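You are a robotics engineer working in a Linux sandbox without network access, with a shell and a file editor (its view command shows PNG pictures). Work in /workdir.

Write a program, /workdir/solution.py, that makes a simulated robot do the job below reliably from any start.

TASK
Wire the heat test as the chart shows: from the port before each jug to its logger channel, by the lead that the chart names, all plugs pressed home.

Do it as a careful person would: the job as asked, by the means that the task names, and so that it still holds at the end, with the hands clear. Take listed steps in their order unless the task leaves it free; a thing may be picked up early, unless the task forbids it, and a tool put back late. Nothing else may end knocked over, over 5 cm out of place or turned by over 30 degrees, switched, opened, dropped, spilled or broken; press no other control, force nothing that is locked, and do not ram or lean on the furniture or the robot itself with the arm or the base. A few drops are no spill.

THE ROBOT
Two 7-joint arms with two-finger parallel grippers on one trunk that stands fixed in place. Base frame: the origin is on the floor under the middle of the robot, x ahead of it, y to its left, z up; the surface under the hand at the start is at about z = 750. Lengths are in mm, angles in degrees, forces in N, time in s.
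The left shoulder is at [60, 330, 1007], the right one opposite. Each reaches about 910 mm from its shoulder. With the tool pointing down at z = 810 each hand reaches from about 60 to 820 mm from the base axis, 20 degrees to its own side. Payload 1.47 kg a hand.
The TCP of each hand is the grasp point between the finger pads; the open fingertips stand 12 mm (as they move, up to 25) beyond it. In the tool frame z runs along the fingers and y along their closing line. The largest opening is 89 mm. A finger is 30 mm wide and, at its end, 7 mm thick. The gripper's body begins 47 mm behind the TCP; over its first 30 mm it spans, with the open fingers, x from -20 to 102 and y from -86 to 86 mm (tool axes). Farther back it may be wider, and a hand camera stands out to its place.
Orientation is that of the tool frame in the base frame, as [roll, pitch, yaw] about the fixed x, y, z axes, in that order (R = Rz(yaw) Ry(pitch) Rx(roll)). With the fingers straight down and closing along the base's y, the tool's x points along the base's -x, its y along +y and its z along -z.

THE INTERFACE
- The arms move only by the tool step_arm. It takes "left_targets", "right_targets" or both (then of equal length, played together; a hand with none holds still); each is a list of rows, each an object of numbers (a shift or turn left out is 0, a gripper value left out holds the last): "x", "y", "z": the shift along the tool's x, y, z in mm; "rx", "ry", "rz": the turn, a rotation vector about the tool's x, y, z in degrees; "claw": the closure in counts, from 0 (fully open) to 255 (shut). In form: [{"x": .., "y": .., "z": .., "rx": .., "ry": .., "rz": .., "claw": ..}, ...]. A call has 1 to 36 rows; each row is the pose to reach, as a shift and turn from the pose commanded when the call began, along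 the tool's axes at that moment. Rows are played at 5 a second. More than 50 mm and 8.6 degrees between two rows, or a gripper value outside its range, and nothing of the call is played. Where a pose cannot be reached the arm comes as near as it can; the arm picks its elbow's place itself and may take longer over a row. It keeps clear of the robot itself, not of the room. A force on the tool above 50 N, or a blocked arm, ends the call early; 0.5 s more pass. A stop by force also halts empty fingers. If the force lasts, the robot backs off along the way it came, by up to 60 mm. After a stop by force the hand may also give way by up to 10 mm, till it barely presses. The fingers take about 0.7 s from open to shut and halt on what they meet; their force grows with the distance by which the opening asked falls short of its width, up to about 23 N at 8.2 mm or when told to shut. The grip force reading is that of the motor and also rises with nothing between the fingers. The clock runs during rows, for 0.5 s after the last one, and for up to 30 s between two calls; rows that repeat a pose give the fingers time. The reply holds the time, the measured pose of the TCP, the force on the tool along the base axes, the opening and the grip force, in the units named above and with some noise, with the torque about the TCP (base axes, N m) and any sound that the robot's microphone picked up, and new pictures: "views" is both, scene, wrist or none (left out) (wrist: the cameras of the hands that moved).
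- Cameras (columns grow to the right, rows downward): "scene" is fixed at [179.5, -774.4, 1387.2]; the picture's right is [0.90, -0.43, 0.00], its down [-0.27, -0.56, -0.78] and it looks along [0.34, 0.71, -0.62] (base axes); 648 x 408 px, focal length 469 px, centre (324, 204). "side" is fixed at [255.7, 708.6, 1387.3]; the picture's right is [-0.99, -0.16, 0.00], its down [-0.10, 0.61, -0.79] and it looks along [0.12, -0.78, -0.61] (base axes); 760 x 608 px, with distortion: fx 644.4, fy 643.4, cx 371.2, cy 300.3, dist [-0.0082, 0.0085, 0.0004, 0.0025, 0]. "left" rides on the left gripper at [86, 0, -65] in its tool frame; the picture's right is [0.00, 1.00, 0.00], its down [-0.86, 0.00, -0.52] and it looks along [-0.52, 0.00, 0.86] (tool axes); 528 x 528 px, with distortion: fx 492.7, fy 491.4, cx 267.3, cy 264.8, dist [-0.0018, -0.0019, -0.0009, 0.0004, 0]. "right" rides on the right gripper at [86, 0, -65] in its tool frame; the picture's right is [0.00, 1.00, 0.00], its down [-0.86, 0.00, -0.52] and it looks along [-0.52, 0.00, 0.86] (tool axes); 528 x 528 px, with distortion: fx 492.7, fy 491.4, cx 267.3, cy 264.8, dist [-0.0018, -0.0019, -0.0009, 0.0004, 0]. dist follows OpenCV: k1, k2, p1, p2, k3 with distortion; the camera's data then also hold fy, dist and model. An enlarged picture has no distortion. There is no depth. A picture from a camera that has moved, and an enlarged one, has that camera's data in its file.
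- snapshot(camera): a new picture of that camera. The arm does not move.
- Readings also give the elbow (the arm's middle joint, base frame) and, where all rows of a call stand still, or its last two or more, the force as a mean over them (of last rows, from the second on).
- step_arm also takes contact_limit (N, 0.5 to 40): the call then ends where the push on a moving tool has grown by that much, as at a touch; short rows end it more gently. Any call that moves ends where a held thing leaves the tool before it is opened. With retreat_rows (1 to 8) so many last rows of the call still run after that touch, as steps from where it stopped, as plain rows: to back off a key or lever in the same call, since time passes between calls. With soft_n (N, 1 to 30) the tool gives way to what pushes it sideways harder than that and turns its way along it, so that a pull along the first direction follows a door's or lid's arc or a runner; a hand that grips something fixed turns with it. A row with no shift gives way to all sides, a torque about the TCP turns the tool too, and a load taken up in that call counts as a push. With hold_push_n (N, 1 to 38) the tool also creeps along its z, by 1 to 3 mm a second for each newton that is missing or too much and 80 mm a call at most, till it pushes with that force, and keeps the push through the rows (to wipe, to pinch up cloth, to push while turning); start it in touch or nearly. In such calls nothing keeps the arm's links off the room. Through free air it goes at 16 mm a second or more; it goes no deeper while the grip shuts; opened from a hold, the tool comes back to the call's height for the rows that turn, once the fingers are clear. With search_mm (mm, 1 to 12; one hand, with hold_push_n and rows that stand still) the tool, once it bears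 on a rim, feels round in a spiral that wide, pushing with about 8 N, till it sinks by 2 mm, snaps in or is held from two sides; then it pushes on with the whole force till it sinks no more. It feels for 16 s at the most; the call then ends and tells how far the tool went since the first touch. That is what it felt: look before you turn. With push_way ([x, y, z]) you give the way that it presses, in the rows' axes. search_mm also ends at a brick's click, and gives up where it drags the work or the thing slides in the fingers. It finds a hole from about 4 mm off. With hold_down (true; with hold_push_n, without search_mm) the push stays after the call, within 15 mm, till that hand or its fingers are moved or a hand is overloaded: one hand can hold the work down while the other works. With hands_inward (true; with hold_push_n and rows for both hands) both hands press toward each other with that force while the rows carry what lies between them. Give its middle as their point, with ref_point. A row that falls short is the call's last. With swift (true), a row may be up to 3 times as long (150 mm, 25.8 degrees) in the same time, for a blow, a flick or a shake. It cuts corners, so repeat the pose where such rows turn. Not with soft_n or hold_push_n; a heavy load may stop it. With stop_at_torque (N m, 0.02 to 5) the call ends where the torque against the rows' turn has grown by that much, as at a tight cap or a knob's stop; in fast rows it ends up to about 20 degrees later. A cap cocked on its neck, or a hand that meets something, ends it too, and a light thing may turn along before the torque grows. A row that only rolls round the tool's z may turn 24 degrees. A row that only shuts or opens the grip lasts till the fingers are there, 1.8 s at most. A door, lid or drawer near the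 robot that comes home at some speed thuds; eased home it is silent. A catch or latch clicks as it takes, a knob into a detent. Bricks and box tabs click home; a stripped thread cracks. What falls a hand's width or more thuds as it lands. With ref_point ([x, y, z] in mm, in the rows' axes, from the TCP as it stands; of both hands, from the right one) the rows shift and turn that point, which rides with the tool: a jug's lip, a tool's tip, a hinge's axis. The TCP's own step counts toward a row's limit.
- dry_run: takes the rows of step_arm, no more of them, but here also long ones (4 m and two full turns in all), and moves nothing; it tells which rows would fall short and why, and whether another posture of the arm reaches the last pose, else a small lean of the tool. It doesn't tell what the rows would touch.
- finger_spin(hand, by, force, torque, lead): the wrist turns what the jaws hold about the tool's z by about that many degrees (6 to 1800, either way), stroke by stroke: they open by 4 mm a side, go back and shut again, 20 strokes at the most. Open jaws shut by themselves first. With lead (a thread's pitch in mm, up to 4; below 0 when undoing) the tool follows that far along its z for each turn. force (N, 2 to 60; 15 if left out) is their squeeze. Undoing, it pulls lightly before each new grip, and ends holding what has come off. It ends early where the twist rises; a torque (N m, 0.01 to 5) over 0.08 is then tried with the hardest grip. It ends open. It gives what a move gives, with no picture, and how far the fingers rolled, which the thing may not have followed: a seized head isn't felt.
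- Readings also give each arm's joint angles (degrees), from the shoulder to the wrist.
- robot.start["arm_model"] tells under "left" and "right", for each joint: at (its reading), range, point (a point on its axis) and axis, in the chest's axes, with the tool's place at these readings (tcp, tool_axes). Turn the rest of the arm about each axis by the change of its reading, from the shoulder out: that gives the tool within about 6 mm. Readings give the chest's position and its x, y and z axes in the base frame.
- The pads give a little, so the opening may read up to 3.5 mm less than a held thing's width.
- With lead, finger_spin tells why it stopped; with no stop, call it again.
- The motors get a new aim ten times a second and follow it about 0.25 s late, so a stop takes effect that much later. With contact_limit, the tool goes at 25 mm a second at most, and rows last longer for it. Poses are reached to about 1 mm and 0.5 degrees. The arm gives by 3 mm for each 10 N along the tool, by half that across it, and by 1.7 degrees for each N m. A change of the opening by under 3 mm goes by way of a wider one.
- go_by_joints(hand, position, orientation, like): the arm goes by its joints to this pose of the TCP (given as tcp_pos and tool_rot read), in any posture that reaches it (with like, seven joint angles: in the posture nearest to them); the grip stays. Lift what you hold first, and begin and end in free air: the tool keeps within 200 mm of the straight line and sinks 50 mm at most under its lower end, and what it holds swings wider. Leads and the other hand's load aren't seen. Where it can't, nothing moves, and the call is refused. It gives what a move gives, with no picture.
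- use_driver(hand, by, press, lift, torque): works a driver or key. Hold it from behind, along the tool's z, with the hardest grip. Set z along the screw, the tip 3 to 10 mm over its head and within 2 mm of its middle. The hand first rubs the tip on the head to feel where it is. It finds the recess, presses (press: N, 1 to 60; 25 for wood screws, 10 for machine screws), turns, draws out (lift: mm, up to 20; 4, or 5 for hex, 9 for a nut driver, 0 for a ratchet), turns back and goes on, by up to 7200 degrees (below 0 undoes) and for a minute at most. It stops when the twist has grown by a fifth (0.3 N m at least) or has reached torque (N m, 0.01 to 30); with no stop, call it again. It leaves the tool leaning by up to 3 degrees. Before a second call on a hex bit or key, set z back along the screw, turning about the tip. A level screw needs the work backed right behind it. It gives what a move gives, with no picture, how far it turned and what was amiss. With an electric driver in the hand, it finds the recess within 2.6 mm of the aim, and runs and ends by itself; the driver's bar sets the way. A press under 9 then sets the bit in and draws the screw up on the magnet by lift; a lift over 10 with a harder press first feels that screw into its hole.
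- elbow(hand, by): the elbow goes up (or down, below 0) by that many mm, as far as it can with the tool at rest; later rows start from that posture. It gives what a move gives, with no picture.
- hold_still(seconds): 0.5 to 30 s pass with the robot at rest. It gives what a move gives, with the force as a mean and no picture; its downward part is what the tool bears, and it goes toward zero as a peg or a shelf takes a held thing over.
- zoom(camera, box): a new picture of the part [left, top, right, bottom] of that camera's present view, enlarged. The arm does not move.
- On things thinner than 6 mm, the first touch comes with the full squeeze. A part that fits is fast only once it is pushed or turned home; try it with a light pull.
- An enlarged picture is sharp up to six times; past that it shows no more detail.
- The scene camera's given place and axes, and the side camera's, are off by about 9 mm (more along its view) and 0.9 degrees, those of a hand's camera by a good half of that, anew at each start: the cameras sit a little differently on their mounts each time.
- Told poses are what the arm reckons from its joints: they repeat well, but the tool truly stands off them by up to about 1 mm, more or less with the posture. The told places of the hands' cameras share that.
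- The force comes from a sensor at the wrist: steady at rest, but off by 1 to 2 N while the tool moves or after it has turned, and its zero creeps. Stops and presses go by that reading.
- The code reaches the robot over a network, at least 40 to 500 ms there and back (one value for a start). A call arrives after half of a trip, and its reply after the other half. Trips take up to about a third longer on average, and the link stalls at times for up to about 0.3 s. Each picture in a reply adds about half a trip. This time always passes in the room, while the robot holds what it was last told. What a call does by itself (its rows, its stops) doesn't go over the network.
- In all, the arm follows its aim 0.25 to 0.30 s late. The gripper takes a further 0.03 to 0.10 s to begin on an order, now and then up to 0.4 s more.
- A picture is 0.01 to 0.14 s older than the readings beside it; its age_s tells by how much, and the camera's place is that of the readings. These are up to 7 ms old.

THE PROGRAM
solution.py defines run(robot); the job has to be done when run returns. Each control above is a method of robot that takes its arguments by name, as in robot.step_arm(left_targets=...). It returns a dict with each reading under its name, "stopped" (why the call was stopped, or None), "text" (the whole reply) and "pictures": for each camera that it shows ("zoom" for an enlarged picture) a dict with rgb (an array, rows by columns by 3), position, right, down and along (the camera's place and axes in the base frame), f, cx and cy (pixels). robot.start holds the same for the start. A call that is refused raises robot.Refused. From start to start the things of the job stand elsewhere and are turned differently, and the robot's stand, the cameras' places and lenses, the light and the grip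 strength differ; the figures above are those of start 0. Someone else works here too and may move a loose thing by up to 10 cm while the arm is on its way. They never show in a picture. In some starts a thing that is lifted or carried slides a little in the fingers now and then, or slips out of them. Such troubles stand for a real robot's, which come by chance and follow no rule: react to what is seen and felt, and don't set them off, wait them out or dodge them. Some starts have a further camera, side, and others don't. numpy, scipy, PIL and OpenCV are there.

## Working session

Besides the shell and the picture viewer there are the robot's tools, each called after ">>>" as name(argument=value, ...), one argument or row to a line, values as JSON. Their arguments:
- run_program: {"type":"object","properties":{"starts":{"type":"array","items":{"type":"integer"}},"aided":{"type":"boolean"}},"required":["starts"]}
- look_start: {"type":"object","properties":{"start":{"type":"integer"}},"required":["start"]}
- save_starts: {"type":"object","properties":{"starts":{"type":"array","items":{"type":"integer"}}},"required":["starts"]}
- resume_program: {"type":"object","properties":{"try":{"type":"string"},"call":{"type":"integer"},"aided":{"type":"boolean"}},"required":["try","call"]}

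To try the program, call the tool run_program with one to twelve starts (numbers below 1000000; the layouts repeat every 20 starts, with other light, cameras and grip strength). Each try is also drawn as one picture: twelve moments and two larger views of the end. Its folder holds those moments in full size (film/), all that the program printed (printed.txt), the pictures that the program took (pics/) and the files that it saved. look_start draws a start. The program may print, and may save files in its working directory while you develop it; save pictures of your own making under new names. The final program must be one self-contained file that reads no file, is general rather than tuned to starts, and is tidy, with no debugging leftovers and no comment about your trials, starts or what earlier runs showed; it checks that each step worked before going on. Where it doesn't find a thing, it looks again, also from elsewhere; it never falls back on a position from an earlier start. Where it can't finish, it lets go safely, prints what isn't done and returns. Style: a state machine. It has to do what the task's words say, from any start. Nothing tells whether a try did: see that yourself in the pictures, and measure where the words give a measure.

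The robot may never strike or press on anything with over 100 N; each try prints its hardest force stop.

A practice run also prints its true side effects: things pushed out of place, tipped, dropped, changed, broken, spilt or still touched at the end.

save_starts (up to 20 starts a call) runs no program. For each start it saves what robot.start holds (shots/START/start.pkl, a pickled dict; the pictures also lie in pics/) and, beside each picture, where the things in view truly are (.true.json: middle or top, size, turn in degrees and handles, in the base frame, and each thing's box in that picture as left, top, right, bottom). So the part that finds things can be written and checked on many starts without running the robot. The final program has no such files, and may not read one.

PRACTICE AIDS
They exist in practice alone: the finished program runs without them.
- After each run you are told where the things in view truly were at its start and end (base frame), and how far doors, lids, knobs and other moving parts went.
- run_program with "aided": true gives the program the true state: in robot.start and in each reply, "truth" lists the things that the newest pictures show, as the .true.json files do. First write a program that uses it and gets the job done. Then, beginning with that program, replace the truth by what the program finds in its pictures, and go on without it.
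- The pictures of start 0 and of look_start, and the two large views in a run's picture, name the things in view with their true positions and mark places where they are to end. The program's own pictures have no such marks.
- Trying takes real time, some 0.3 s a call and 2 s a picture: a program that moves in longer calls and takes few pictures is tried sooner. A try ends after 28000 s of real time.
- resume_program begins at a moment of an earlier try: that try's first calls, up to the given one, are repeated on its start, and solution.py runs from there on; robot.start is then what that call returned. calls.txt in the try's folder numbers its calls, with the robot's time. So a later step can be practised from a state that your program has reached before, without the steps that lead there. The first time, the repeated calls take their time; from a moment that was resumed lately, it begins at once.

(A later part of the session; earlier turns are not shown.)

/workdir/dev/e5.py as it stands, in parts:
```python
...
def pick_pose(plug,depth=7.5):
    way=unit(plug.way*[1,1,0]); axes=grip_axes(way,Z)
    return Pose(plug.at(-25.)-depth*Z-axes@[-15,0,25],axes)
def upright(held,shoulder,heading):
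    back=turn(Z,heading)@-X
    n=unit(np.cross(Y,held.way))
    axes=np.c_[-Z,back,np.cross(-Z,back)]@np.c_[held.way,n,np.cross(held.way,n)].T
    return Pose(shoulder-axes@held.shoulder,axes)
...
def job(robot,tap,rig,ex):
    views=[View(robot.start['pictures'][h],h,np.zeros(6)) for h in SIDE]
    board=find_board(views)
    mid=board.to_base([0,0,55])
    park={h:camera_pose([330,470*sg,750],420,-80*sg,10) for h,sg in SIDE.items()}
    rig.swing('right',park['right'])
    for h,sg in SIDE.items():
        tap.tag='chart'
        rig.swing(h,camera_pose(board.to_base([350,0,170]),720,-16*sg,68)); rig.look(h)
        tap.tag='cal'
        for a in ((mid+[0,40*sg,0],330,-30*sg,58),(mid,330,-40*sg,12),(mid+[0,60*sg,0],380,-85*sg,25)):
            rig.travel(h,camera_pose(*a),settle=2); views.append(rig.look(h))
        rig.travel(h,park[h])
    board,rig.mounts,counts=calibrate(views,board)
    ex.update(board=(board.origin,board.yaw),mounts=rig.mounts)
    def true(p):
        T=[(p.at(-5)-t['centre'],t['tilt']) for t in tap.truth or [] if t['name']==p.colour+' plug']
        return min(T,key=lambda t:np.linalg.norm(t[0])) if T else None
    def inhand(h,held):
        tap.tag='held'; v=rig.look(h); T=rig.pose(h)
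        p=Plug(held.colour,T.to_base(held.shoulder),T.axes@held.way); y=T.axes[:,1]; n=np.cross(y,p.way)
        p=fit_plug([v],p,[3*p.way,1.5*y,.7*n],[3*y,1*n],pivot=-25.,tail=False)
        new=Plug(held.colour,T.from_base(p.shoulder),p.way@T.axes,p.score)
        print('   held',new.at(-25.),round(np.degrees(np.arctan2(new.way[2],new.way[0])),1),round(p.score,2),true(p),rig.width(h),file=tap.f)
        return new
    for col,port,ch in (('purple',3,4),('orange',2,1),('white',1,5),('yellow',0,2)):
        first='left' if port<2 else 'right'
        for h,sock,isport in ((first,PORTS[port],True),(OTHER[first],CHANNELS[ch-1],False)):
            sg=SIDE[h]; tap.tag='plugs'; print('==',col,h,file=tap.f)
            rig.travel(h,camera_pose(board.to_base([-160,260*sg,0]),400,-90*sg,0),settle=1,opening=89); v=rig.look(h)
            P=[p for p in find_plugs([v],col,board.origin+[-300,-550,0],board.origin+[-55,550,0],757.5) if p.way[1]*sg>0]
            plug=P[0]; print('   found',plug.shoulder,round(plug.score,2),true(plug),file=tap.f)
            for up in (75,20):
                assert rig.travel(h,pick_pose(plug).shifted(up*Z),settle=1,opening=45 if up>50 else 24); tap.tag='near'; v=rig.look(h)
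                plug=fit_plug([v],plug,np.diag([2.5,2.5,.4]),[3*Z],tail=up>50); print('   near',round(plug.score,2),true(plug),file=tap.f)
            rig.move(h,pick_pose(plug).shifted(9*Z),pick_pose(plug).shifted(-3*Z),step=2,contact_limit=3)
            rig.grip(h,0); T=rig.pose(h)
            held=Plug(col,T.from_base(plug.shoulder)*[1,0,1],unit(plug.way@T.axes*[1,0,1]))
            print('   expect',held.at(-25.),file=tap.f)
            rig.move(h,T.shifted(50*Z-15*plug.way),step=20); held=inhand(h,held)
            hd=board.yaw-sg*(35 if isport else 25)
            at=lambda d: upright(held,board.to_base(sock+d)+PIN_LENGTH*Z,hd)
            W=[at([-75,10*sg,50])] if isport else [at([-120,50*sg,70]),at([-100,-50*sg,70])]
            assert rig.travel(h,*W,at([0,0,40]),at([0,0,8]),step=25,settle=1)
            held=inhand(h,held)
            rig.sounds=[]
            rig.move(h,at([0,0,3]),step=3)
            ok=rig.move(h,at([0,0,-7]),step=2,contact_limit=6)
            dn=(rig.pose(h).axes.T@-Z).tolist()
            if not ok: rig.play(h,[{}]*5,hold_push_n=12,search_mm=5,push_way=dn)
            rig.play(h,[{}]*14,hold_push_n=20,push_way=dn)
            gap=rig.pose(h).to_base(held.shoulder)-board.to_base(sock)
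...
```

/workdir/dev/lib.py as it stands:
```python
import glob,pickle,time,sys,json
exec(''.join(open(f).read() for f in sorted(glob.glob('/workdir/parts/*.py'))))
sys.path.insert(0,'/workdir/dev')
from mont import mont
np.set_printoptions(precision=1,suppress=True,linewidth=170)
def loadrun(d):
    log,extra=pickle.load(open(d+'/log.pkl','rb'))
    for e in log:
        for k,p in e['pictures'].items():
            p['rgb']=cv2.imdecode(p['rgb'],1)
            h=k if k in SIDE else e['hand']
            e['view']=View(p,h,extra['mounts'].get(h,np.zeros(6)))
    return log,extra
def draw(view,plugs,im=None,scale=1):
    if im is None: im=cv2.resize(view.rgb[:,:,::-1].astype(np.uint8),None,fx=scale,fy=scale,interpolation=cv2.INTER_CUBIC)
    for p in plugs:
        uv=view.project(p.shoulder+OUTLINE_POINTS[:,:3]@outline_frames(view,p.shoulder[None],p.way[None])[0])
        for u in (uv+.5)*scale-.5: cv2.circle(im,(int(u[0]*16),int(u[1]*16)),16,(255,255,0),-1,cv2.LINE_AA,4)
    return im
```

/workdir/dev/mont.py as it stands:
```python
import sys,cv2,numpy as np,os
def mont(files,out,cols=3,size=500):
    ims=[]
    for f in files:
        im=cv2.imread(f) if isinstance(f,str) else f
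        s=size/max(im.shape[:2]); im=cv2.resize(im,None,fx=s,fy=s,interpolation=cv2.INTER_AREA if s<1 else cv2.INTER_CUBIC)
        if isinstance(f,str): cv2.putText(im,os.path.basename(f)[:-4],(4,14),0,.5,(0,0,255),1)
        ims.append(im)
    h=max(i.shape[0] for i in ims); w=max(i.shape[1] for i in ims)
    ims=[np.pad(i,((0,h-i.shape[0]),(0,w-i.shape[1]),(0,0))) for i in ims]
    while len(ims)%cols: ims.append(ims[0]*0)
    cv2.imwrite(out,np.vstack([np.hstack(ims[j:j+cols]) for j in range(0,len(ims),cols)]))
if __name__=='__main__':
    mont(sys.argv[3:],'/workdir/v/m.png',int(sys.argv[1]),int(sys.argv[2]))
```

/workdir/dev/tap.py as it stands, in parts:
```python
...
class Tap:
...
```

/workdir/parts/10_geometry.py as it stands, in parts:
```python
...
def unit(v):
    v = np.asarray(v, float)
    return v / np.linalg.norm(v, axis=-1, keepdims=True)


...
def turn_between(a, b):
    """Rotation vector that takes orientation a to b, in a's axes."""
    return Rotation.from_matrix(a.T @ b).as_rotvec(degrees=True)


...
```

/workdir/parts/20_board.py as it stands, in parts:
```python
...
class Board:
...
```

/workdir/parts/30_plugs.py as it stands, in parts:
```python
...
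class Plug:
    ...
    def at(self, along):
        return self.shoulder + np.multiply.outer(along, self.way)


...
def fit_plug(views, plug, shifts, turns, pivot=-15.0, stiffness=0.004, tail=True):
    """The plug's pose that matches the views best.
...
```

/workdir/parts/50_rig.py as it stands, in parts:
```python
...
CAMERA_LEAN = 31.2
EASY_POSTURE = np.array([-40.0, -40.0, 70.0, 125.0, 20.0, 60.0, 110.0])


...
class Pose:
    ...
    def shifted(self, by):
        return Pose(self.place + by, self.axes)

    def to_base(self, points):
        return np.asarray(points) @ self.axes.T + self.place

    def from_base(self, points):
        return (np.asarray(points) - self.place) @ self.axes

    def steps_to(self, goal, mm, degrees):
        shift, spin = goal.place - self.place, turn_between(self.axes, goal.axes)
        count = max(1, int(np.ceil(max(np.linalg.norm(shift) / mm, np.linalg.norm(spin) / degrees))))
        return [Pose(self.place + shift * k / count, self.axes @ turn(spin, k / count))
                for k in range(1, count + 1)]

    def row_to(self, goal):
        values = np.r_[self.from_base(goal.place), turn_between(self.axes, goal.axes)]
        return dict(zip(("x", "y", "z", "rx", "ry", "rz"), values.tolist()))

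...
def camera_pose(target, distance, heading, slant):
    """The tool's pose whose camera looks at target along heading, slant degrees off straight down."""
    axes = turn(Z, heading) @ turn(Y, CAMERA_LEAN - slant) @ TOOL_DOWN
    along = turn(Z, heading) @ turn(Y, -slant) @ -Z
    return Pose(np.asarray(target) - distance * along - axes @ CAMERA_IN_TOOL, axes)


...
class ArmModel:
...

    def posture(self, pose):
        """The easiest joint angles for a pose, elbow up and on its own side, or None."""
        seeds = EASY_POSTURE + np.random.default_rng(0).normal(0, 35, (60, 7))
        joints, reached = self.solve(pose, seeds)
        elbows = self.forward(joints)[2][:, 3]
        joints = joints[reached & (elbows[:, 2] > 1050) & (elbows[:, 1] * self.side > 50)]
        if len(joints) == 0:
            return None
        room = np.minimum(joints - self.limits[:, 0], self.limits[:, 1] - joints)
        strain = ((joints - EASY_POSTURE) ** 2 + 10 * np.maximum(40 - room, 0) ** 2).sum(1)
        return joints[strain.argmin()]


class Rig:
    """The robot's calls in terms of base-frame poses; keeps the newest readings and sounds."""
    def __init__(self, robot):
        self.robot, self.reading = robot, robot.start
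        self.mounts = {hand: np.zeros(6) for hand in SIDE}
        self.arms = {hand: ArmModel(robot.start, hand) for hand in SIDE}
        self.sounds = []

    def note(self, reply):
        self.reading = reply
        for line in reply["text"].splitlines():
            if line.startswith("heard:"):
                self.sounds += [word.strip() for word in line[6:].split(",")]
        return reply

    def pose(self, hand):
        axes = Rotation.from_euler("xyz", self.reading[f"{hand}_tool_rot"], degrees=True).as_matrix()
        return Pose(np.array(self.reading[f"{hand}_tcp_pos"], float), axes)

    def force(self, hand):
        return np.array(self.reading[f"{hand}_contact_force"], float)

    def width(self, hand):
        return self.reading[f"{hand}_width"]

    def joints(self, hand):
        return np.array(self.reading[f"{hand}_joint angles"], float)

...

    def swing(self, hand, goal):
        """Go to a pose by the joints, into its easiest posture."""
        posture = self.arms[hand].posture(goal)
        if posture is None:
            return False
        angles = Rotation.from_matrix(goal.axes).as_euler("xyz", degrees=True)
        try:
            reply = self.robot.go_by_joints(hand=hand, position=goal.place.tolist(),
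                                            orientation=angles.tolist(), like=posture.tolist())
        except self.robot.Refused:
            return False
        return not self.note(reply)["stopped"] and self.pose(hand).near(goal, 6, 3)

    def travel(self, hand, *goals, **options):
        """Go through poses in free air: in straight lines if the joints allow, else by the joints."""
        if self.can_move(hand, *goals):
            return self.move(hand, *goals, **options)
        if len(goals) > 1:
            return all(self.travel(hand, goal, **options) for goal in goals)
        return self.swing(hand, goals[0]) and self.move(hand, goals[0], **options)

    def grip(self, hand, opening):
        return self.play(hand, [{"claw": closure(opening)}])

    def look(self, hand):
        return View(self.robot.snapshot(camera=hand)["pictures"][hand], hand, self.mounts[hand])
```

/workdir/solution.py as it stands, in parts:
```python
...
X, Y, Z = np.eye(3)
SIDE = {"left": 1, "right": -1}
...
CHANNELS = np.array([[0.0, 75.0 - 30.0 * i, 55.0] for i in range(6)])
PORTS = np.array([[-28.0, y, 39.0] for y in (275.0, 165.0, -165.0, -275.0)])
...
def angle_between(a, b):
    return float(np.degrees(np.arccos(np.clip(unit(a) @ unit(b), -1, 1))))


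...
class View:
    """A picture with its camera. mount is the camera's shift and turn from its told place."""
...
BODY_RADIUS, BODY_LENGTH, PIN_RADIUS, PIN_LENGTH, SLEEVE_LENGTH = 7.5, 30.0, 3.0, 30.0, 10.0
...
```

```bash
cd /workdir; cat > dev/tr.sh <<'EOF'
#!/bin/bash
grep -v -e snapshot -e 'every row is in reach' $1/trace.txt | sed -E "s/step_arm //; s/'(left|right)_targets': //; s/ e \[[^]]*\]//; s/, /,/g; s/the force on the tool changed by as much as was asked.*/TOUCH/; s/; the commanded pose[^']*//" | cut -c1-${2:-210}
EOF
chmod +x dev/tr.sh; dev/tr.sh runs/006_start0 300 | sed -n '/== purple left/,$p'; python3 dev/mont.py 4 400 $(ls runs/006_start0/pics/*.png | tail -n 14 | head -n 10 | sed -n '1,2p;3p;4p;7,10p')
```

```text
== purple left
55 left {10} t 95.9 [306.5,150.2,1050.2] [180.0,-31.5,90.0] F [3.5,1.6,-1.1] w 88.8 q [-47,-69,60,119,24,104,86] 
   found [373.4 124.3 757.1] 1.12 (array([ 0.4, 0.3,-0.8]),90)
58 left {7} t 99.9 [373.1,91.8,853.5] [180.0,-44.6,89.3] F [3.1,1.9,-0.7] w 44.9 q [-66,-51,108,114,13,80,120] 
   near 1.03 (array([-0.4,-0.1,-0.9]),90)
61 left {3} t 102.3 [372.3,92.2,798.6] [179.9,-45.1,88.4] F [3.2,1.7,-0.6] w 23.7 q [-69,-56,114,115,17,74,120] 
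   near 1.06 (array([-0.5,-0.2,-0.6]),90)
63 left {12,'contact_limit': 3} t 106.4 [371.5,91.5,778.4] [179.9,-45.1,87.8] F [0.1,-0.2,0.2] w 23.7 q [-70,-57,116,115,18,72,121] ["stopped in row 12 (left hand): TOUCH
64 left {1} t 107.9 [371.3,91.5,778.5] [179.9,-45.1,87.8] F [-0.3,-0.1,0.1] w 14.7 q [-70,-57,116,115,18,72,121] 
   expect [-9.4  0.  19.7]
65 left {3} t 109.4 [370.5,76.5,829.3] [179.9,-45.1,87.8] F [0.1,0.1,-0.5] w 14.7 q [-68,-54,111,112,15,78,120] 
   held [-9.4 -0.5 19.8] 45.1 1.01 (array([-0. ,-0.1, 0.7]),90) 14.7
67 dry_run left {13} left hand would fall short: row 10,11,12,13 (row 10: the arm would meet the robot's body; short by 42.0 mm and 0.0 degrees; another posture of the arm reaches the last pose) pic 18
69 left {16} t 114.8 [329.3,-24.6,938.0] [179.1,44.9,154.7] F [-3.4,-1.7,0.1] w 14.7 q [-12,-57,81,151,75,21,168] 
70 dry_run left {2} left hand would fall short: row 2 (row 2: the arm would meet the robot's body; short by 43.0 mm and 0.0 degrees; another posture of the arm reaches the last pose) pic 18
71 go_by_joints left {} t 118.3 [349.4,-125.7,938.6] [179.3,45.1,154.7] F [-3.2,-1.7,0.3] w 14.7 q [-83,-20,159,110,124,-34,97] 
72 left {2} t 119.7 [349.2,-125.7,938.1] [179.3,45.1,154.6] F [-3.3,-1.7,0.2] w 14.7 q [-83,-20,159,111,124,-34,97] 
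74 left {6} t 122.1 [449.2,-73.8,907.3] [179.2,44.5,154.6] F [-3.1,-1.8,0.3] w 14.7 q [-88,-23,147,114,124,-19,90] 
76 left {3} t 124.0 [448.8,-75.5,876.4] [179.3,45.0,154.8] F [-3.4,-1.7,0.4] w 14.7 q [-78,-30,136,117,124,-11,96] 
   held [-10.1  -0.2  19.2] 42.6 0.93 (array([-0.3,-0.1, 1. ]),1) 14.7
78 left {3} t 126.1 [448.8,-75.8,870.0] [178.9,47.3,154.1] F [-3.4,-1.7,0.3] w 14.7 q [-68,-37,125,118,129,-5,97] 
79 left {6,'contact_limit': 6} t 128.2 [448.0,-75.6,864.2] [179.1,47.5,154.3] F [-0.2,0.0,-0.5] w 14.7 q [-67,-39,124,119,130,-3,98] ["stopped in row 6 (left hand): TOUCH
80 left {5,'hold_push_n': 12,'search_mm': 5} t 147.3 [446.9,-76.5,839.4] [178.4,50.5,154.2] F [-0.6,1.5,8.0] w 14.7 q [-61,-51,118,120,139,4,98] 
81 left {14,'hold_push_n': 20} t 151.1 [447.7,-76.1,833.1] [178.6,51.6,154.3] F [-4.2,3.0,19.1] w 14.7 q [-60,-54,116,120,142,6,98] ['heard: snap']
83 left {1} t 153.3 [447.7,-75.9,833.1] [178.6,51.6,154.3] F [0.0,0.0,-0.2] w 22.1 q [-60,-54,116,120,142,6,98] 
84 left {9} t 156.1 [415.9,-65.1,960.6] [178.7,50.1,154.2] F [-0.3,0.1,-0.1] w 22.1 q [-55,-21,117,120,128,-19,90] 
86 left {15} t 160.3 [327.2,486.9,1071.3] [-179.9,-20.9,100.1] F [3.5,1.0,-0.6] w 22.1 q [-109,26,118,114,138,-89,-62] 
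87 dry_run left {6} left hand would fall short: row 4,5,6 (row 4: joint 6 at its end (1 is at the shoulder); short by 87.0 mm and 10.0 degrees; another posture of the arm reaches the last pose) pic 20
88 go_by_joints left {} t 166.9 [297.6,-26.9,1139.9] [-179.9,-11.2,155.2] F [1.6,0.4,-0.1] w 22.1 q [-69,-58,59,80,56,132,166] 
89 left {1} t 168.6 [297.2,-28.2,1139.9] [-179.8,-11.2,155.0] F [1.6,0.4,0.0] w 88.8 q [-69,-58,59,80,56,132,167] 
92 left {13} t 173.0 [330.1,486.1,1074.9] [-179.9,-21.4,99.5] F [3.6,0.8,-0.1] w 88.8 q [-57,-44,29,135,1,76,66] 
== orange right
94 right {6} t 175.5 [307.9,-289.2,1050.3] [180.0,-31.3,-90.2] F [1.9,-6.3,5.0] w 88.3 q [-49,-74,50,137,19,93,69] 
   found [ 330.4 -351.7  757.4] 1.21 (array([0.4,0.3,0.4]),90)
97 right {7} t 179.3 [331.0,-319.5,853.2] [179.9,-45.1,-89.7] F [1.7,-7.3,5.2] w 45.3 q [-49,-79,88,154,39,68,80] 
   near 1.14 (array([0.1,0.1,0.5]),90)
100 right {3} t 181.8 [330.1,-319.8,798.7] [-179.8,-44.7,-90.3] F [1.5,-7.6,5.3] w 24.4 q [-52,-78,99,153,47,62,83] 
   near 1.15 (array([0.3,0.2,0.5]),90)
102 right {12,'contact_limit': 3} t 185.7 [330.6,-319.3,778.6] [179.9,-45.1,-90.1] F [-0.5,0.1,0.6] w 24.4 q [-54,-78,104,153,49,60,84] ["stopped in row 12 (right hand): TOUCH
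103 right {1} t 187.2 [330.6,-319.2,778.7] [179.9,-45.1,-90.1] F [0.1,0.5,0.3] w 14.7 q [-54,-78,104,153,49,60,84] 
   expect [-9.6  0.  20.3]
104 right {3} t 188.7 [330.5,-304.3,828.6] [179.9,-45.1,-90.1] F [0.0,-0.4,-0.4] w 14.7 q [-50,-78,93,152,41,67,84] 
   held [-9.5 -0.2 20.3] 45.4 1.08 (array([0.4,0. ,0.4]),90) 14.7
106 dry_run right {9} right hand would fall short: row 6,7,8 (row 6: the arm would meet the robot's body; short by 3.0 mm and 4.0 degrees; another posture of the arm reaches the last pose) pic 25
107 dry_run right {7} right hand would fall short: row 6,7 (row 6: the arm would meet the robot's body; short by 3.0 mm and 4.0 degrees; another posture of the arm reaches the last pose) pic 25
108 go_by_joints right REFUSED it found no way there; nothing moved
```

View /workdir/v/m.png

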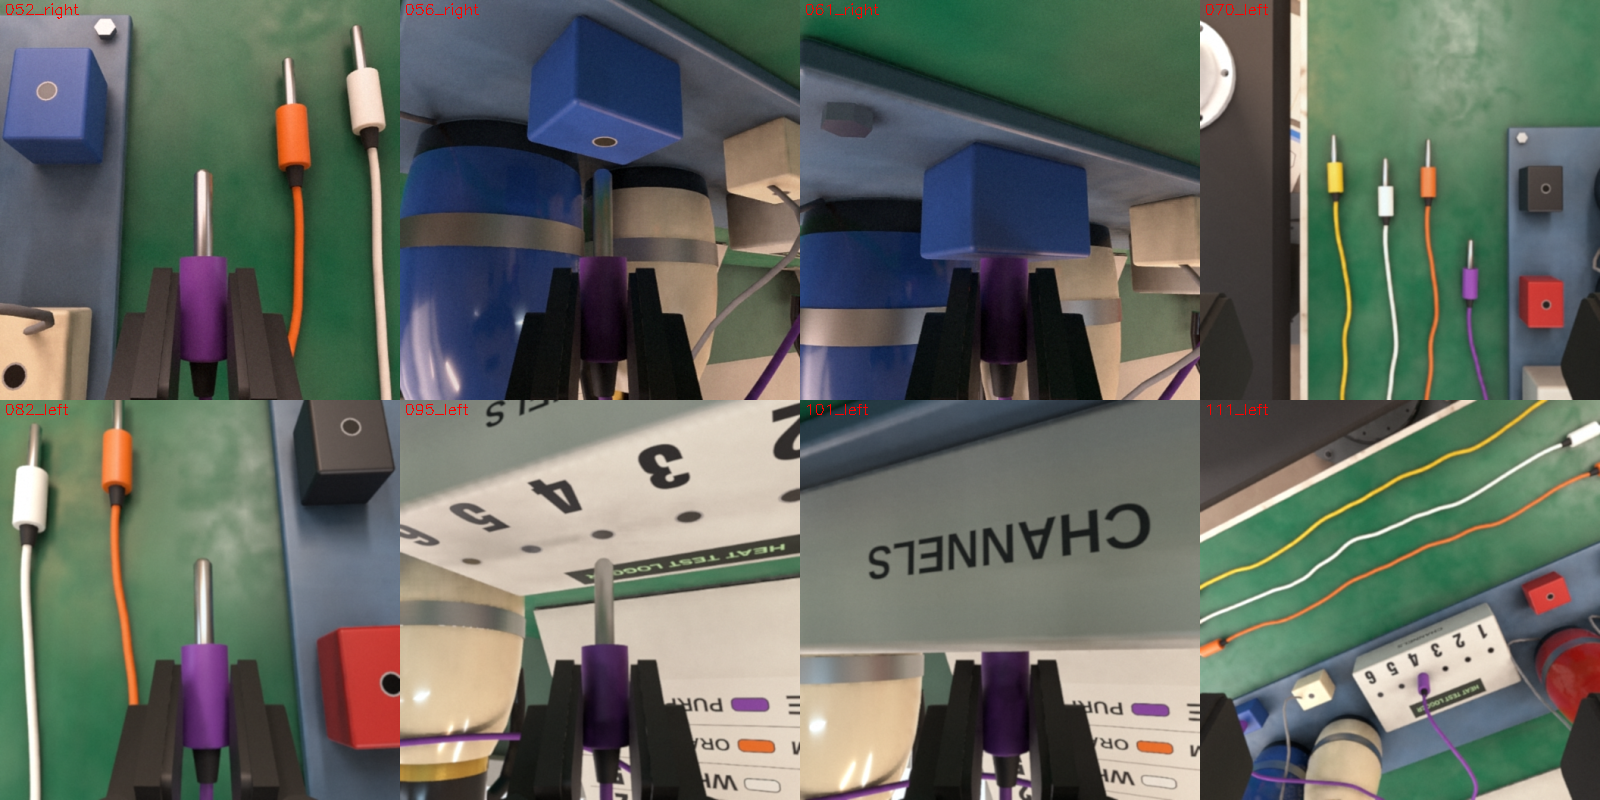

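```bash
cd /workdir; ls runs/006_start0/film; python3 dev/mont.py 3 560 $(ls runs/006_start0/film/*.png | sed -n '6,11p'); dev/tr.sh runs/006_start0 200 | sed -n '/== purple right/,/== purple left/p' | tail -n 11
```

```text
00_0s.png
01_11s.png
02_26s.png
03_49s.png
04_61s.png
05_76s.png
06_89s.png
07_102s.png
08_115s.png
09_156s.png
10_176s.png
11_191s.png
41 right {3} t 69.8 [373.7,-241.6,828.6] [-179.9,-44.8,-90.3] F [0.1,-0.3,-0.4] w 14.7 q [-58,-77,94,137,38,71,89] 
   held [-10.1  -0.4  19.7] 44.7 1.04 (array([-0. ,-0.3, 0.5]),90) 14.7
44 right {21} t 75.9 [423.1,-355.8,860.3] [-179.6,45.1,-144.4] F [-1.3,7.1,-5.4] w 14.7 q [-62,-26,45,163,93,51,54] 
   held [-11.4  -0.4  18.6] 43.7 0.71 (array([ 0.5,-0.4, 2.2]),1) 14.7
46 right {3} t 78.0 [422.5,-356.4,852.6] [179.2,46.5,-145.7] F [-1.2,7.5,-5.4] w 14.7 q [-63,-23,45,163,95,50,50] 
47 right {6,'contact_limit': 6} t 80.1 [422.4,-356.2,842.5] [179.4,46.2,-145.2] F [-1.1,-2.2,-0.2] w 14.7 q [-64,-20,46,163,96,48,48] 
48 right {14,'hold_push_n': 20} t 83.8 [422.9,-356.8,818.9] [179.4,47.3,-144.9] F [-7.0,-0.1,20.6] w 14.7 q [-66,-11,47,162,100,44,38] ['heard: snap']
50 right {1} t 86.5 [422.7,-356.9,818.9] [179.4,47.4,-144.9] F [-0.3,-0.1,0.0] w 22.1 q [-66,-11,47,162,100,45,38] 
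51 right {9} t 89.2 [397.9,-374.1,953.1] [179.1,46.4,-145.4] F [-0.3,-0.2,-0.3] w 22.1 q [-62,-46,28,163,73,70,70] 
53 right {11} t 92.7 [328.1,-485.3,1072.6] [179.8,-21.3,-99.9] F [1.4,-5.6,4.4] w 22.1 q [-71,-51,37,136,10,77,56] 
== purple left
```

View /workdir/v/m.png

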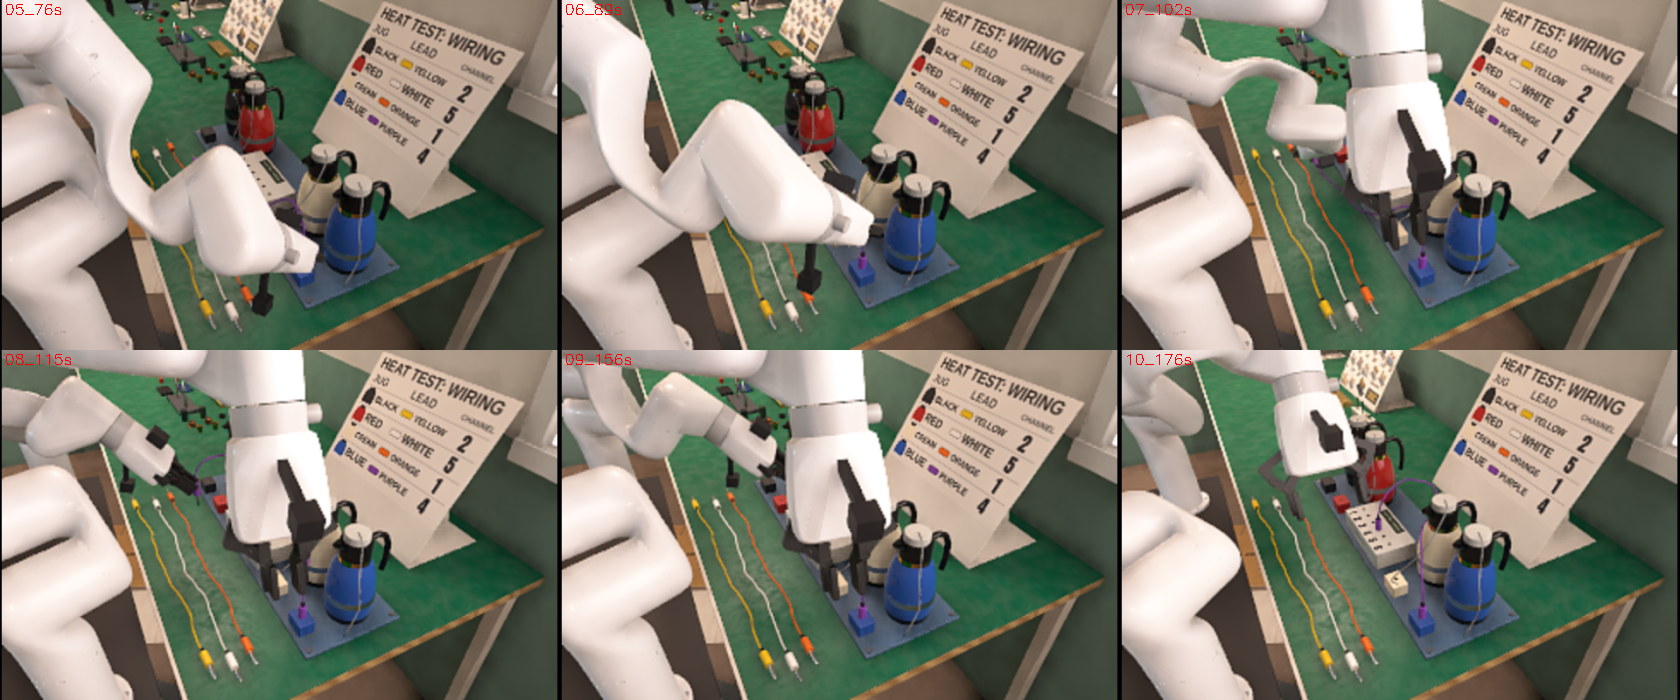

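```bash
cd /workdir; grep -E '^(53|69) ' runs/006_start0/trace.txt | sed 's/.* q //'; cat > /tmp/c.py <<'EOF'
exec(open('/workdir/dev/lib.py').read())
log,ex=loadrun('runs/006_start0'); b=Board(*ex['board'])
print(ex)
ims=[]
for e in log:
    if e['tag']=='held':
        v=e['view'];h=e['hand'];r=e['reading']
        T=Pose(np.array(r[h+'_tcp_pos']),Rotation.from_euler('xyz',r[h+'_tool_rot'],degrees=True).as_matrix())
        way=T.axes@unit([1,0,1.]); y=T.axes[:,1]; n=np.cross(y,way)
        p0=Plug('purple' if len(ims)<4 else 'orange',T.to_base([-9.6,0,19.8])+25*way,way)
        p=fit_plug([v],p0,[3*way,1.5*y,.7*n],[3*y,1*n],pivot=-25.,tail=False)
        q=fit_plug([v],p0,[1*way,1*y],[],pivot=-25.,tail=False)
        w=p.way@T.axes
        print(T.from_base(p.at(-25.)),np.degrees(np.arctan2(w[2],w[0])),p.score,q.score,T.from_base(q.at(-25.)),T.from_base(v.told_place),turn_between(T.axes,v.told_axes))
        ims.append(draw(v,[p],scale=2)[380:,400:680])
mont(ims,'v/m.png',5,676)
EOF
python3 /tmp/c.py
```

```text
[-71, -51, 37, 136, 10, 77, 56] e [23, -128, 1222] 
[-12, -57, 81, 151, 75, 21, 168] e [-167, 230, 1172] 
{'board': (array([467.6, -69.2, 750.8]), np.float64(0.1206510952254555)), 'mounts': {'left': array([-1.2,  0.1,  6.2,  0.3, -0.3,  0. ]), 'right': array([ 0.6, -1.7,  7.7,  0.6, -0.2, -0.3])}}
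[-10.1  -0.3  19.8] 44.46329511672607 1.0383890277296288 1.0363747803556675 [-9.9 -0.3 19.5] [ 87.5  -1.1 -64.6] [-24.4 -24.4  87.5]
[-11.   -0.4  18.2] 43.8871757406971 0.708973641293943 0.6531919629205825 [-11.1  -0.6  18.3] [ 85.6  -1.3 -65.4] [-24.3 -24.4  87.6]
[-9.5 -0.5 19.8] 44.80578402059389 1.0073083762398416 0.9903354609327013 [-9.5 -0.7 19.9] [ 86.7   0.4 -64.2] [-24.4 -24.4  87.5]
[-10.1  -0.2  19.3] 42.35688566641735 0.9327546679597352 0.808143739934144 [-10.   -0.7  19.4] [ 86.1   0.6 -65.3] [-24.3 -24.4  87.6]
[-9.7 -0.1 20.5] 45.10508219309907 1.0831661033953348 1.0586900698135289 [-9.3 -0.3 20.1] [ 87.7  -0.9 -64.2] [-24.4 -24.3  87.6]
```

View /workdir/v/m.png

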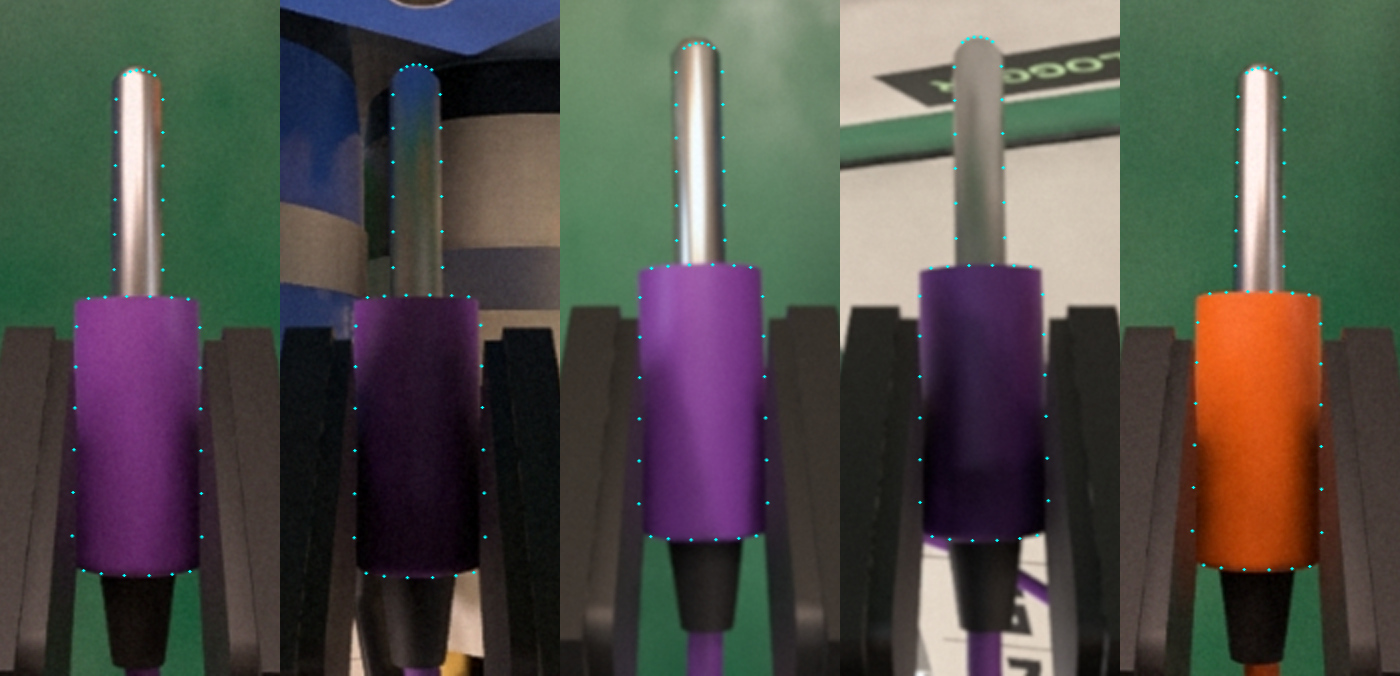

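```bash
cd /workdir; python3 - <<'EOF'
p='/workdir/parts/50_rig.py'
s=open(p).read()
s=s.replace('''EASY_POSTURE = np.array([-40.0, -40.0, 70.0, 125.0, 20.0, 60.0, 110.0])
''','''WORK_POSTURE = np.array([-45.0, -30.0, 75.0, 120.0, 10.0, 70.0, 115.0])
REST_POSTURE = np.array([-45.0, 0.0, 0.0, 100.0, -10.0, 70.0, 80.0])
''')
s=s.replace('def posture(self, pose):\n        """The easiest joint angles for a pose, elbow','def posture(self, pose, like=WORK_POSTURE):\n        """Joint angles near like for a pose, elbow').replace('EASY_POSTURE','like')
s=s.replace("def swing(self, hand, goal):","def swing(self, hand, goal, like=WORK_POSTURE):").replace("posture(goal)","posture(goal, like)").replace("into its easiest posture","into a roomy posture near like")
open(p,'w').write(s)
EOF
sed -n '1,/^def run/p' dev/e5.py | head -n -1 > dev/u5.py
cat > dev/e6.py <<'EOF'
import re
def run(robot):
    tap=Tap(robot); rig=Rig(tap)
    print(rig.swing('right',camera_pose([370,-640,750],400,60,10),REST_POSTURE),rig.joints('right'),rig.reading['right_elbow'])
    h='left'
    for bx in (467,520,618):
      for by in (-120,0,120):
        board=Board(np.array([bx,by,750.]),0)
        ok=rig.swing(h,camera_pose(board.to_base([-160,260,0]),400,-90,0))
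        out=''
        for sock,pl in ((PORTS[0],(-230,380)),(PORTS[1],(-160,260)),(CHANNELS[0],(-140,255)),(CHANNELS[3],(-95,170)),(CHANNELS[4],(-210,130))):
            plug=Plug('x',board.to_base([*pl,7.5]),Y); T=pick_pose(plug); held=Plug('x',T.from_base(plug.shoulder),Y@T.axes)
            out+=' | '
            for az in (15,25,35,45,55):
                at=lambda d,a: upright(held,board.to_base(sock+d)+PIN_LENGTH*Z,-a)
                path=[rig.pose(h)]
                for g in (T.shifted(60*Z),T,T.shifted(50*Z),at([-75-sock[0]*0,10,55],max(az,60)),at([0,0,40],az),at([0,0,-30],az)):
                    path+=path[-1].steps_to(g,100,15)
                t=tap.dry_run(left_targets=[path[0].row_to(p) for p in path[1:]])['text']
                out+=' ok' if 'every row' in t else ' B ' if 'body' in t else ' j'+re.search(r'joint (\d)',t)[1] if 'joint' in t else ' ? '
        print(bx,by,ok,rig.joints(h).round().astype(int),out)
EOF
cat parts/*.py dev/tap.py dev/u5.py dev/e6.py > solution.py
```

```text
(no output)
```

>>> run_program(
  starts=[10],
)

```text
start 10: the program ran to its end; ended at 79 s after 235 calls; force stops 0; side effects: none; picture: runs/007_start10/film.png
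truly, at the start (base frame, mm): yellow lead middle [388.0, -65.0, 753.0]; yellow plug middle [381.0, 220.0, 757.0], turned 1.0 degrees; yellow plug middle [391.0, -350.0, 757.0], turned -180.0 degrees; white lead middle [445.0, -47.0, 753.0]; white plug middle [438.0, 237.0, 757.0], turned 1.0 degrees; white plug middle [447.0, -332.0, 757.0], turned -180.0 degrees; orange lead middle [482.0, -62.0, 753.0]; orange plug middle [480.0, 223.0, 757.0], turned 1.0 degrees; orange plug middle [480.0, -347.0, 757.0], turned 179.0 degrees; purple lead middle [516.0, -70.0, 753.0]; purple plug middle [513.0, 215.0, 757.0], turned 1.0 degrees; purple plug middle [514.0, -355.0, 757.0], turned 180.0 degrees
truly, at the end (base frame, mm): yellow lead middle [388.0, -65.0, 753.0]; yellow plug middle [381.0, 220.0, 757.0], turned 1.0 degrees; yellow plug middle [391.0, -350.0, 757.0], turned -180.0 degrees; white lead middle [445.0, -47.0, 753.0]; white plug middle [438.0, 237.0, 757.0], turned 1.0 degrees; white plug middle [447.0, -332.0, 757.0], turned -180.0 degrees; orange lead middle [482.0, -62.0, 753.0]; orange plug middle [480.0, 223.0, 757.0], turned 1.0 degrees; orange plug middle [480.0, -347.0, 757.0], turned 179.0 degrees; purple lead middle [516.0, -70.0, 753.0]; purple plug middle [513.0, 215.0, 757.0], turned 1.0 degrees; purple plug middle [514.0, -355.0, 757.0], turned 180.0 degrees
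True [-39.5 -10.3   2.9 116.6 -21.2  72.5  89.8] [60.9, -327.1, 1305.1]
467 -120 True [-33 -37  69 112   7  98 117]  |  ok ok ok ok ok |  ok ok ok ok ok |  ok ok ok ok ok |  ok ok ok ok ok |  ok ok ok ok ok
467 0 True [-25 -48  50 130   4  92 100]  |  j4 ok ok ok ok |  ok ok ok ok ok |  ok ok ok ok ok |  ok ok ok ok ok |  ok ok ok ok ok
467 120 True [-29 -56  37 143  -2  84  85]  |  ok ok ok ok ok |  ok ok ok ok ok |  ok ok ok ok ok |  ok ok ok ok ok |  ok ok ok ok ok
520 -120 True [-47 -34  78 106   5  96 115]  |  ok ok ok ok ok |  ok ok ok ok ok |  ok ok ok ok ok |  ok ok ok ok ok |  j7 ok ok ok ok
520 0 True [-34 -40  56 125   2  88 101]  |  ok ok ok ok ok |  ok ok ok ok ok |  ok ok ok ok ok |  ok ok ok ok ok |  ok ok ok ok ok
520 120 True [-36 -46  42 136  -2  79  87]  |  ok ok ok ok ok |  ok ok ok ok ok |  ok ok ok ok ok |  ok ok ok ok ok |  ok ok ok ok ok
618 -120 True [-77 -38  95  91   8  95 106]  |  ok ok ok ok ok |  ok ok ok ok ok |  ok ok ok ok ok |  ok ok ok ok ok |  ok ok ok ok ok
618 0 True [-62 -29  77 110  -2  84 102]  |  ok ok ok ok ok |  ok ok ok ok ok |  ok ok ok ok ok |  ok ok ok ok ok |  ok ok ok ok ok
618 120 True [-54 -28  58 121  -8  75  93]  |  ok ok ok ok ok |  ok ok ok ok ok |  ok ok ok ok ok |  ok ok ok ok ok |  ok ok ok ok ok
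```

```bash
cd /workdir; python3 - <<'EOF'
p='/workdir/parts/50_rig.py'
s=open(p).read()
s=s.replace('''        self.sounds = []

''','''        self.sounds = []
        self.tool_in_camera = {}
        for hand in SIDE:
            camera, tool = self.told_camera(self.start_view(hand)), self.pose(hand)
            self.tool_in_camera[hand] = Pose(camera.from_base(tool.place), camera.axes.T @ tool.axes)

    @staticmethod
    def told_camera(view):
        return Pose(view.told_place, view.told_axes)

    def tool_of(self, view):
        """The tool's pose when this picture was taken."""
        camera, tool = self.told_camera(view), self.tool_in_camera[view.hand]
        return Pose(camera.to_base(tool.place), camera.axes @ tool.axes)

    def start_view(self, hand):
        return View(self.robot.start["pictures"][hand], hand, self.mounts[hand])

''',1)
open(p,'w').write(s)
p='/workdir/dev/e5.py'
s=open(p).read()
s=s.replace("camera_pose([330,470*sg,750],420,-80*sg,10)","camera_pose([370,640*sg,750],400,-60*sg,10)")
s=s.replace("rig.swing('right',park['right'])","rig.swing('right',park['right'],REST_POSTURE)").replace("rig.travel(h,park[h])","rig.swing(h,park[h],REST_POSTURE)")
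s=s.replace("v=rig.look(h); T=rig.pose(h)\n        p=","v=rig.look(h); T=rig.tool_of(v)\n        p=")
s=s.replace("        return new\n","        return new if angle_between(new.way,held.way)>4 else Plug(held.colour,held.shoulder+held.way*((new.shoulder-held.shoulder)@held.way),held.way)\n")
s=s.replace("rig.travel(h,camera_pose(board.to_base([-160,260*sg,0]),400,-90*sg,0),settle=1,opening=89)","rig.swing(h,camera_pose(board.to_base([-160,260*sg,0]),400,-90*sg,0)); rig.grip(h,89)")
a=s.index("            hd=board.yaw"); b=s.index("            assert rig.travel(h,*W")
s=s[:a]+'''            at=lambda d,az=35 if isport else 30: upright(held,board.to_base(sock+d)+PIN_LENGTH*Z,board.yaw-sg*az)
            W=[at([-75,10*sg,55],60)] if isport else [at([-100,10*sg,65],60)]
'''+s[b:]
a=s.index("            rig.swing(h,park[h],REST_POSTURE)\n        tap.tag='top'")
s=s[:a]+'''            rig.travel(h,camera_pose(board.to_base([-60,0,0]),560,-40*sg,30),opening=89); tap.tag='top'; rig.look(h)
            rig.swing(h,park[h],REST_POSTURE)
'''
open(p,'w').write(s)
EOF
cat parts/*.py dev/tap.py dev/e5.py > solution.py
```

```text
(no output)
```

>>> run_program(
  starts=[0,3,14,9],
  aided=true,
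)

```text
start 0: the program ran to its end; ended at 397 s after 237 calls; force stops 0; side effects: none; picture: runs/008_start0/film.png
truly, at the start (base frame, mm): yellow lead middle [246.0, -57.0, 753.0]; yellow plug middle [233.0, 228.0, 757.0], turned 3.0 degrees; yellow plug middle [254.0, -342.0, 757.0], turned -178.0 degrees; white lead middle [291.0, -81.0, 753.0]; white plug middle [286.0, 204.0, 757.0], turned 1.0 degrees; white plug middle [292.0, -366.0, 757.0], turned -180.0 degrees; orange lead middle [332.0, -62.0, 753.0]; orange plug middle [330.0, 223.0, 757.0], turned 1.0 degrees; orange plug middle [330.0, -347.0, 757.0], turned 179.0 degrees; purple lead middle [375.0, 1.0, 753.0]; purple plug middle [371.0, 286.0, 757.0], turned 1.0 degrees; purple plug middle [374.0, -284.0, 757.0], turned 180.0 degrees
truly, at the end (base frame, mm): yellow lead middle [435.0, 68.0, 823.0]; yellow plug middle [439.0, 205.0, 793.0], turned -26.0 degrees; yellow plug middle [467.0, -25.0, 809.0], turned 179.0 degrees; white lead middle [445.0, -38.0, 828.0]; white plug middle [439.0, 95.0, 804.0], turned -26.0 degrees; white plug middle [467.0, -115.0, 813.0], turned 171.0 degrees; orange lead middle [435.0, -98.0, 822.0]; orange plug middle [467.0, 5.0, 809.0], turned -2.0 degrees; orange plug middle [439.0, -235.0, 795.0], turned -153.0 degrees; purple lead middle [463.0, -198.0, 827.0]; purple plug middle [467.0, -85.0, 809.0], turned -4.0 degrees; purple plug middle [439.0, -345.0, 793.0], turned -153.0 degrees; grey spacer middle [520.0, 740.0, 772.0], turned -90.0 degrees; brass guide bush middle [540.0, 610.0, 763.0], turned -90.0 degrees; brass guide bush middle [600.0, 610.0, 763.0], turned -90.0 degrees; grey spacer middle [595.0,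 740.0, 772.0], turned -90.0 degrees
purple right True [ 0.3 -0.1 -0.3] ['snap']
purple left True [ 1.1 -1.6 -0.2] ['snap']
orange right True [1.  0.2 1.6] []
orange left True [ 0.6 -0.9 -1.6] ['snap']
white left True [ 2.  -1.9  9.5] []
white right True [0.8 0.9 2.2] []
yellow left True [ 1.1 -0.2 -1.2] ['snap']
yellow right True [ 0.1  0.5 -0.6] ['snap']

start 3: the program ran to its end; ended at 295 s after 232 calls; force stops 0; side effects: none; picture: runs/008_start3/film.png
truly, at the start (base frame, mm): yellow lead middle [348.0, -87.0, 753.0]; yellow plug middle [352.0, 198.0, 757.0], turned -1.0 degrees; yellow plug middle [338.0, -372.0, 757.0], turned 178.0 degrees; white lead middle [389.0, -149.0, 753.0]; white plug middle [391.0, 136.0, 757.0], turned 0.0 degrees; white plug middle [383.0, -434.0, 757.0], turned 179.0 degrees; orange lead middle [434.0, -103.0, 753.0]; orange plug middle [438.0, 182.0, 757.0], turned -1.0 degrees; orange plug middle [426.0, -388.0, 757.0], turned 178.0 degrees; purple lead middle [470.0, -173.0, 753.0]; purple plug middle [472.0, 112.0, 757.0], turned 0.0 degrees; purple plug middle [463.0, -458.0, 757.0], turned 179.0 degrees; wiring chart middle [887.0, -9.0, 926.0], turned -82.0 degrees
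truly, at the end (base frame, mm): yellow lead middle [540.0, 18.0, 828.0]; yellow plug middle [539.0, 155.0, 793.0], turned -27.0 degrees; yellow plug middle [567.0, -75.0, 821.0], turned -174.0 degrees; white lead middle [544.0, -88.0, 829.0]; white plug middle [539.0, 45.0, 793.0], turned -26.0 degrees; white plug middle [567.0, -165.0, 821.0], turned -178.0 degrees; orange lead middle [535.0, -146.0, 821.0]; orange plug middle [567.0, -45.0, 809.0], turned -8.0 degrees; orange plug middle [539.0, -285.0, 793.0], turned -140.0 degrees; purple lead middle [562.0, -247.0, 828.0]; purple plug middle [567.0, -135.0, 809.0], turned -5.0 degrees; purple plug middle [539.0, -395.0, 793.0], turned -154.0 degrees; brass guide bush middle [640.0, 560.0, 763.0], turned -90.0 degrees
purple right True [ 1.2 -0.2 -0.1] ['snap']
purple left True [ 1.4 -1.4 -0.3] ['snap']
orange right True [ 1.4  0.3 -0.1] ['snap']
orange left True [ 1.2 -1.5 -0.4] ['snap']
white left True [ 0.8 -1.3 -0.3] ['snap']
white right True [ 2.5  0.8 12.2] []
yellow left True [ 1.2 -1.  -0.2] ['snap']
yellow right True [ 2.4  1.3 11.9] []

start 14: the program ran to its end; ended at 438 s after 234 calls; force stops 0; side effects: none; picture: runs/008_start14/film.png
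truly, at the start (base frame, mm): yellow lead middle [392.0, 64.0, 753.0]; yellow plug middle [389.0, 348.0, 757.0], turned 1.0 degrees; yellow plug middle [391.0, -221.0, 757.0], turned 180.0 degrees; white lead middle [436.0, -59.0, 753.0]; white plug middle [429.0, 226.0, 757.0], turned 2.0 degrees; white plug middle [439.0, -344.0, 757.0], turned -180.0 degrees; orange lead middle [474.0, 40.0, 753.0]; orange plug middle [477.0, 325.0, 757.0], turned 0.0 degrees; orange plug middle [467.0, -245.0, 757.0], turned 178.0 degrees; purple lead middle [537.0, -70.0, 753.0]; purple plug middle [536.0, 215.0, 757.0], turned 0.0 degrees; purple plug middle [533.0, -355.0, 757.0], turned 179.0 degrees
truly, at the end (base frame, mm): yellow lead middle [640.0, 156.0, 845.0]; yellow plug middle [569.0, 335.0, 758.0], turned -94.0 degrees; yellow plug middle [617.0, 25.0, 822.0], turned -108.0 degrees; white lead middle [593.0, 11.0, 829.0]; white plug middle [589.0, 145.0, 793.0], turned -28.0 degrees; white plug middle [618.0, -65.0, 826.0], turned 178.0 degrees; orange lead middle [588.0, -47.0, 824.0]; orange plug middle [617.0, 55.0, 809.0], turned -4.0 degrees; orange plug middle [589.0, -185.0, 804.0], turned -154.0 degrees; purple lead middle [657.0, -139.0, 826.0]; purple plug middle [617.0, -35.0, 809.0], turned -3.0 degrees; purple plug middle [589.0, -295.0, 806.0], turned -153.0 degrees; brass guide bush middle [690.0, 660.0, 763.0], turned -90.0 degrees
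purple right True [ 0.8 -0.2 14.4] []
purple left True [ 1.3 -2.1 -0. ] ['snap']
orange right False [ 1.7  3.5 12. ] []
orange left True [ 1.2 -2.  -0.1] ['snap']
white left False [ 1.7 -2.5 -1. ] ['snap']
white right True [ 3.9  2.5 18.8] []
yellow left False [12.  -5.2 19.4] []
yellow right True [ 2.  -0.2 13.3] []

start 9: the program ran to its end; ended at 366 s after 239 calls; force stops 0; side effects: none; picture: runs/008_start9/film.png
truly, at the start (base frame, mm): yellow lead middle [242.0, 76.0, 753.0]; yellow plug middle [240.0, 361.0, 757.0], turned 0.0 degrees; yellow plug middle [239.0, -209.0, 757.0], turned 179.0 degrees; white lead middle [272.0, -23.0, 753.0]; white plug middle [276.0, 262.0, 757.0], turned -1.0 degrees; white plug middle [263.0, -308.0, 757.0], turned 178.0 degrees; orange lead middle [316.0, 43.0, 753.0]; orange plug middle [311.0, 328.0, 757.0], turned 1.0 degrees; orange plug middle [316.0, -242.0, 757.0], turned 180.0 degrees; purple lead middle [381.0, 85.0, 753.0]; purple plug middle [380.0, 370.0, 757.0], turned 0.0 degrees; purple plug middle [378.0, -200.0, 757.0], turned 179.0 degrees
truly, at the end (base frame, mm): yellow lead middle [434.0, 161.0, 822.0]; yellow plug middle [397.0, 335.0, 767.0], turned 24.0 degrees; yellow plug middle [467.0, 75.0, 809.0], turned -104.0 degrees; white lead middle [446.0, 70.0, 811.0]; white plug middle [477.0, 255.0, 765.0], turned -153.0 degrees; white plug middle [467.0, -15.0, 809.0], turned -141.0 degrees; orange lead middle [437.0, 1.0, 823.0]; orange plug middle [467.0, 105.0, 809.0], turned -5.0 degrees; orange plug middle [439.0, -135.0, 806.0], turned -153.0 degrees; purple lead middle [387.0, -41.0, 808.0]; purple plug middle [280.0, 182.0, 758.0], turned -12.0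 degrees; purple plug middle [439.0, -245.0, 805.0], turned -150.0 degrees; brass guide bush middle [540.0, 710.0, 763.0], turned -90.0 degrees; grey spacer middle [520.0, 840.0, 772.0], turned -90.0 degrees; brass guide bush middle [600.0, 710.0, 763.0], turned -90.0 degrees; grey spacer middle [595.0, 840.0, 772.0], turned -90.0 degrees
purple right True [1.9 0.  8.9] []
purple left False [ 8.3 -4.1 22.5] []
orange right True [2.1 0.5 9.1] []
orange left True [ 1.5 -2.2 -1.4] ['snap']
white left False [11.5 -2.8 16.9] []
white right True [ 0.7 -0.1 -2.2] ['snap']
yellow left False [ -6.2 -10.2  -4.1] []
yellow right True [ 0.7 -0.7 -2.4] ['snap']
```

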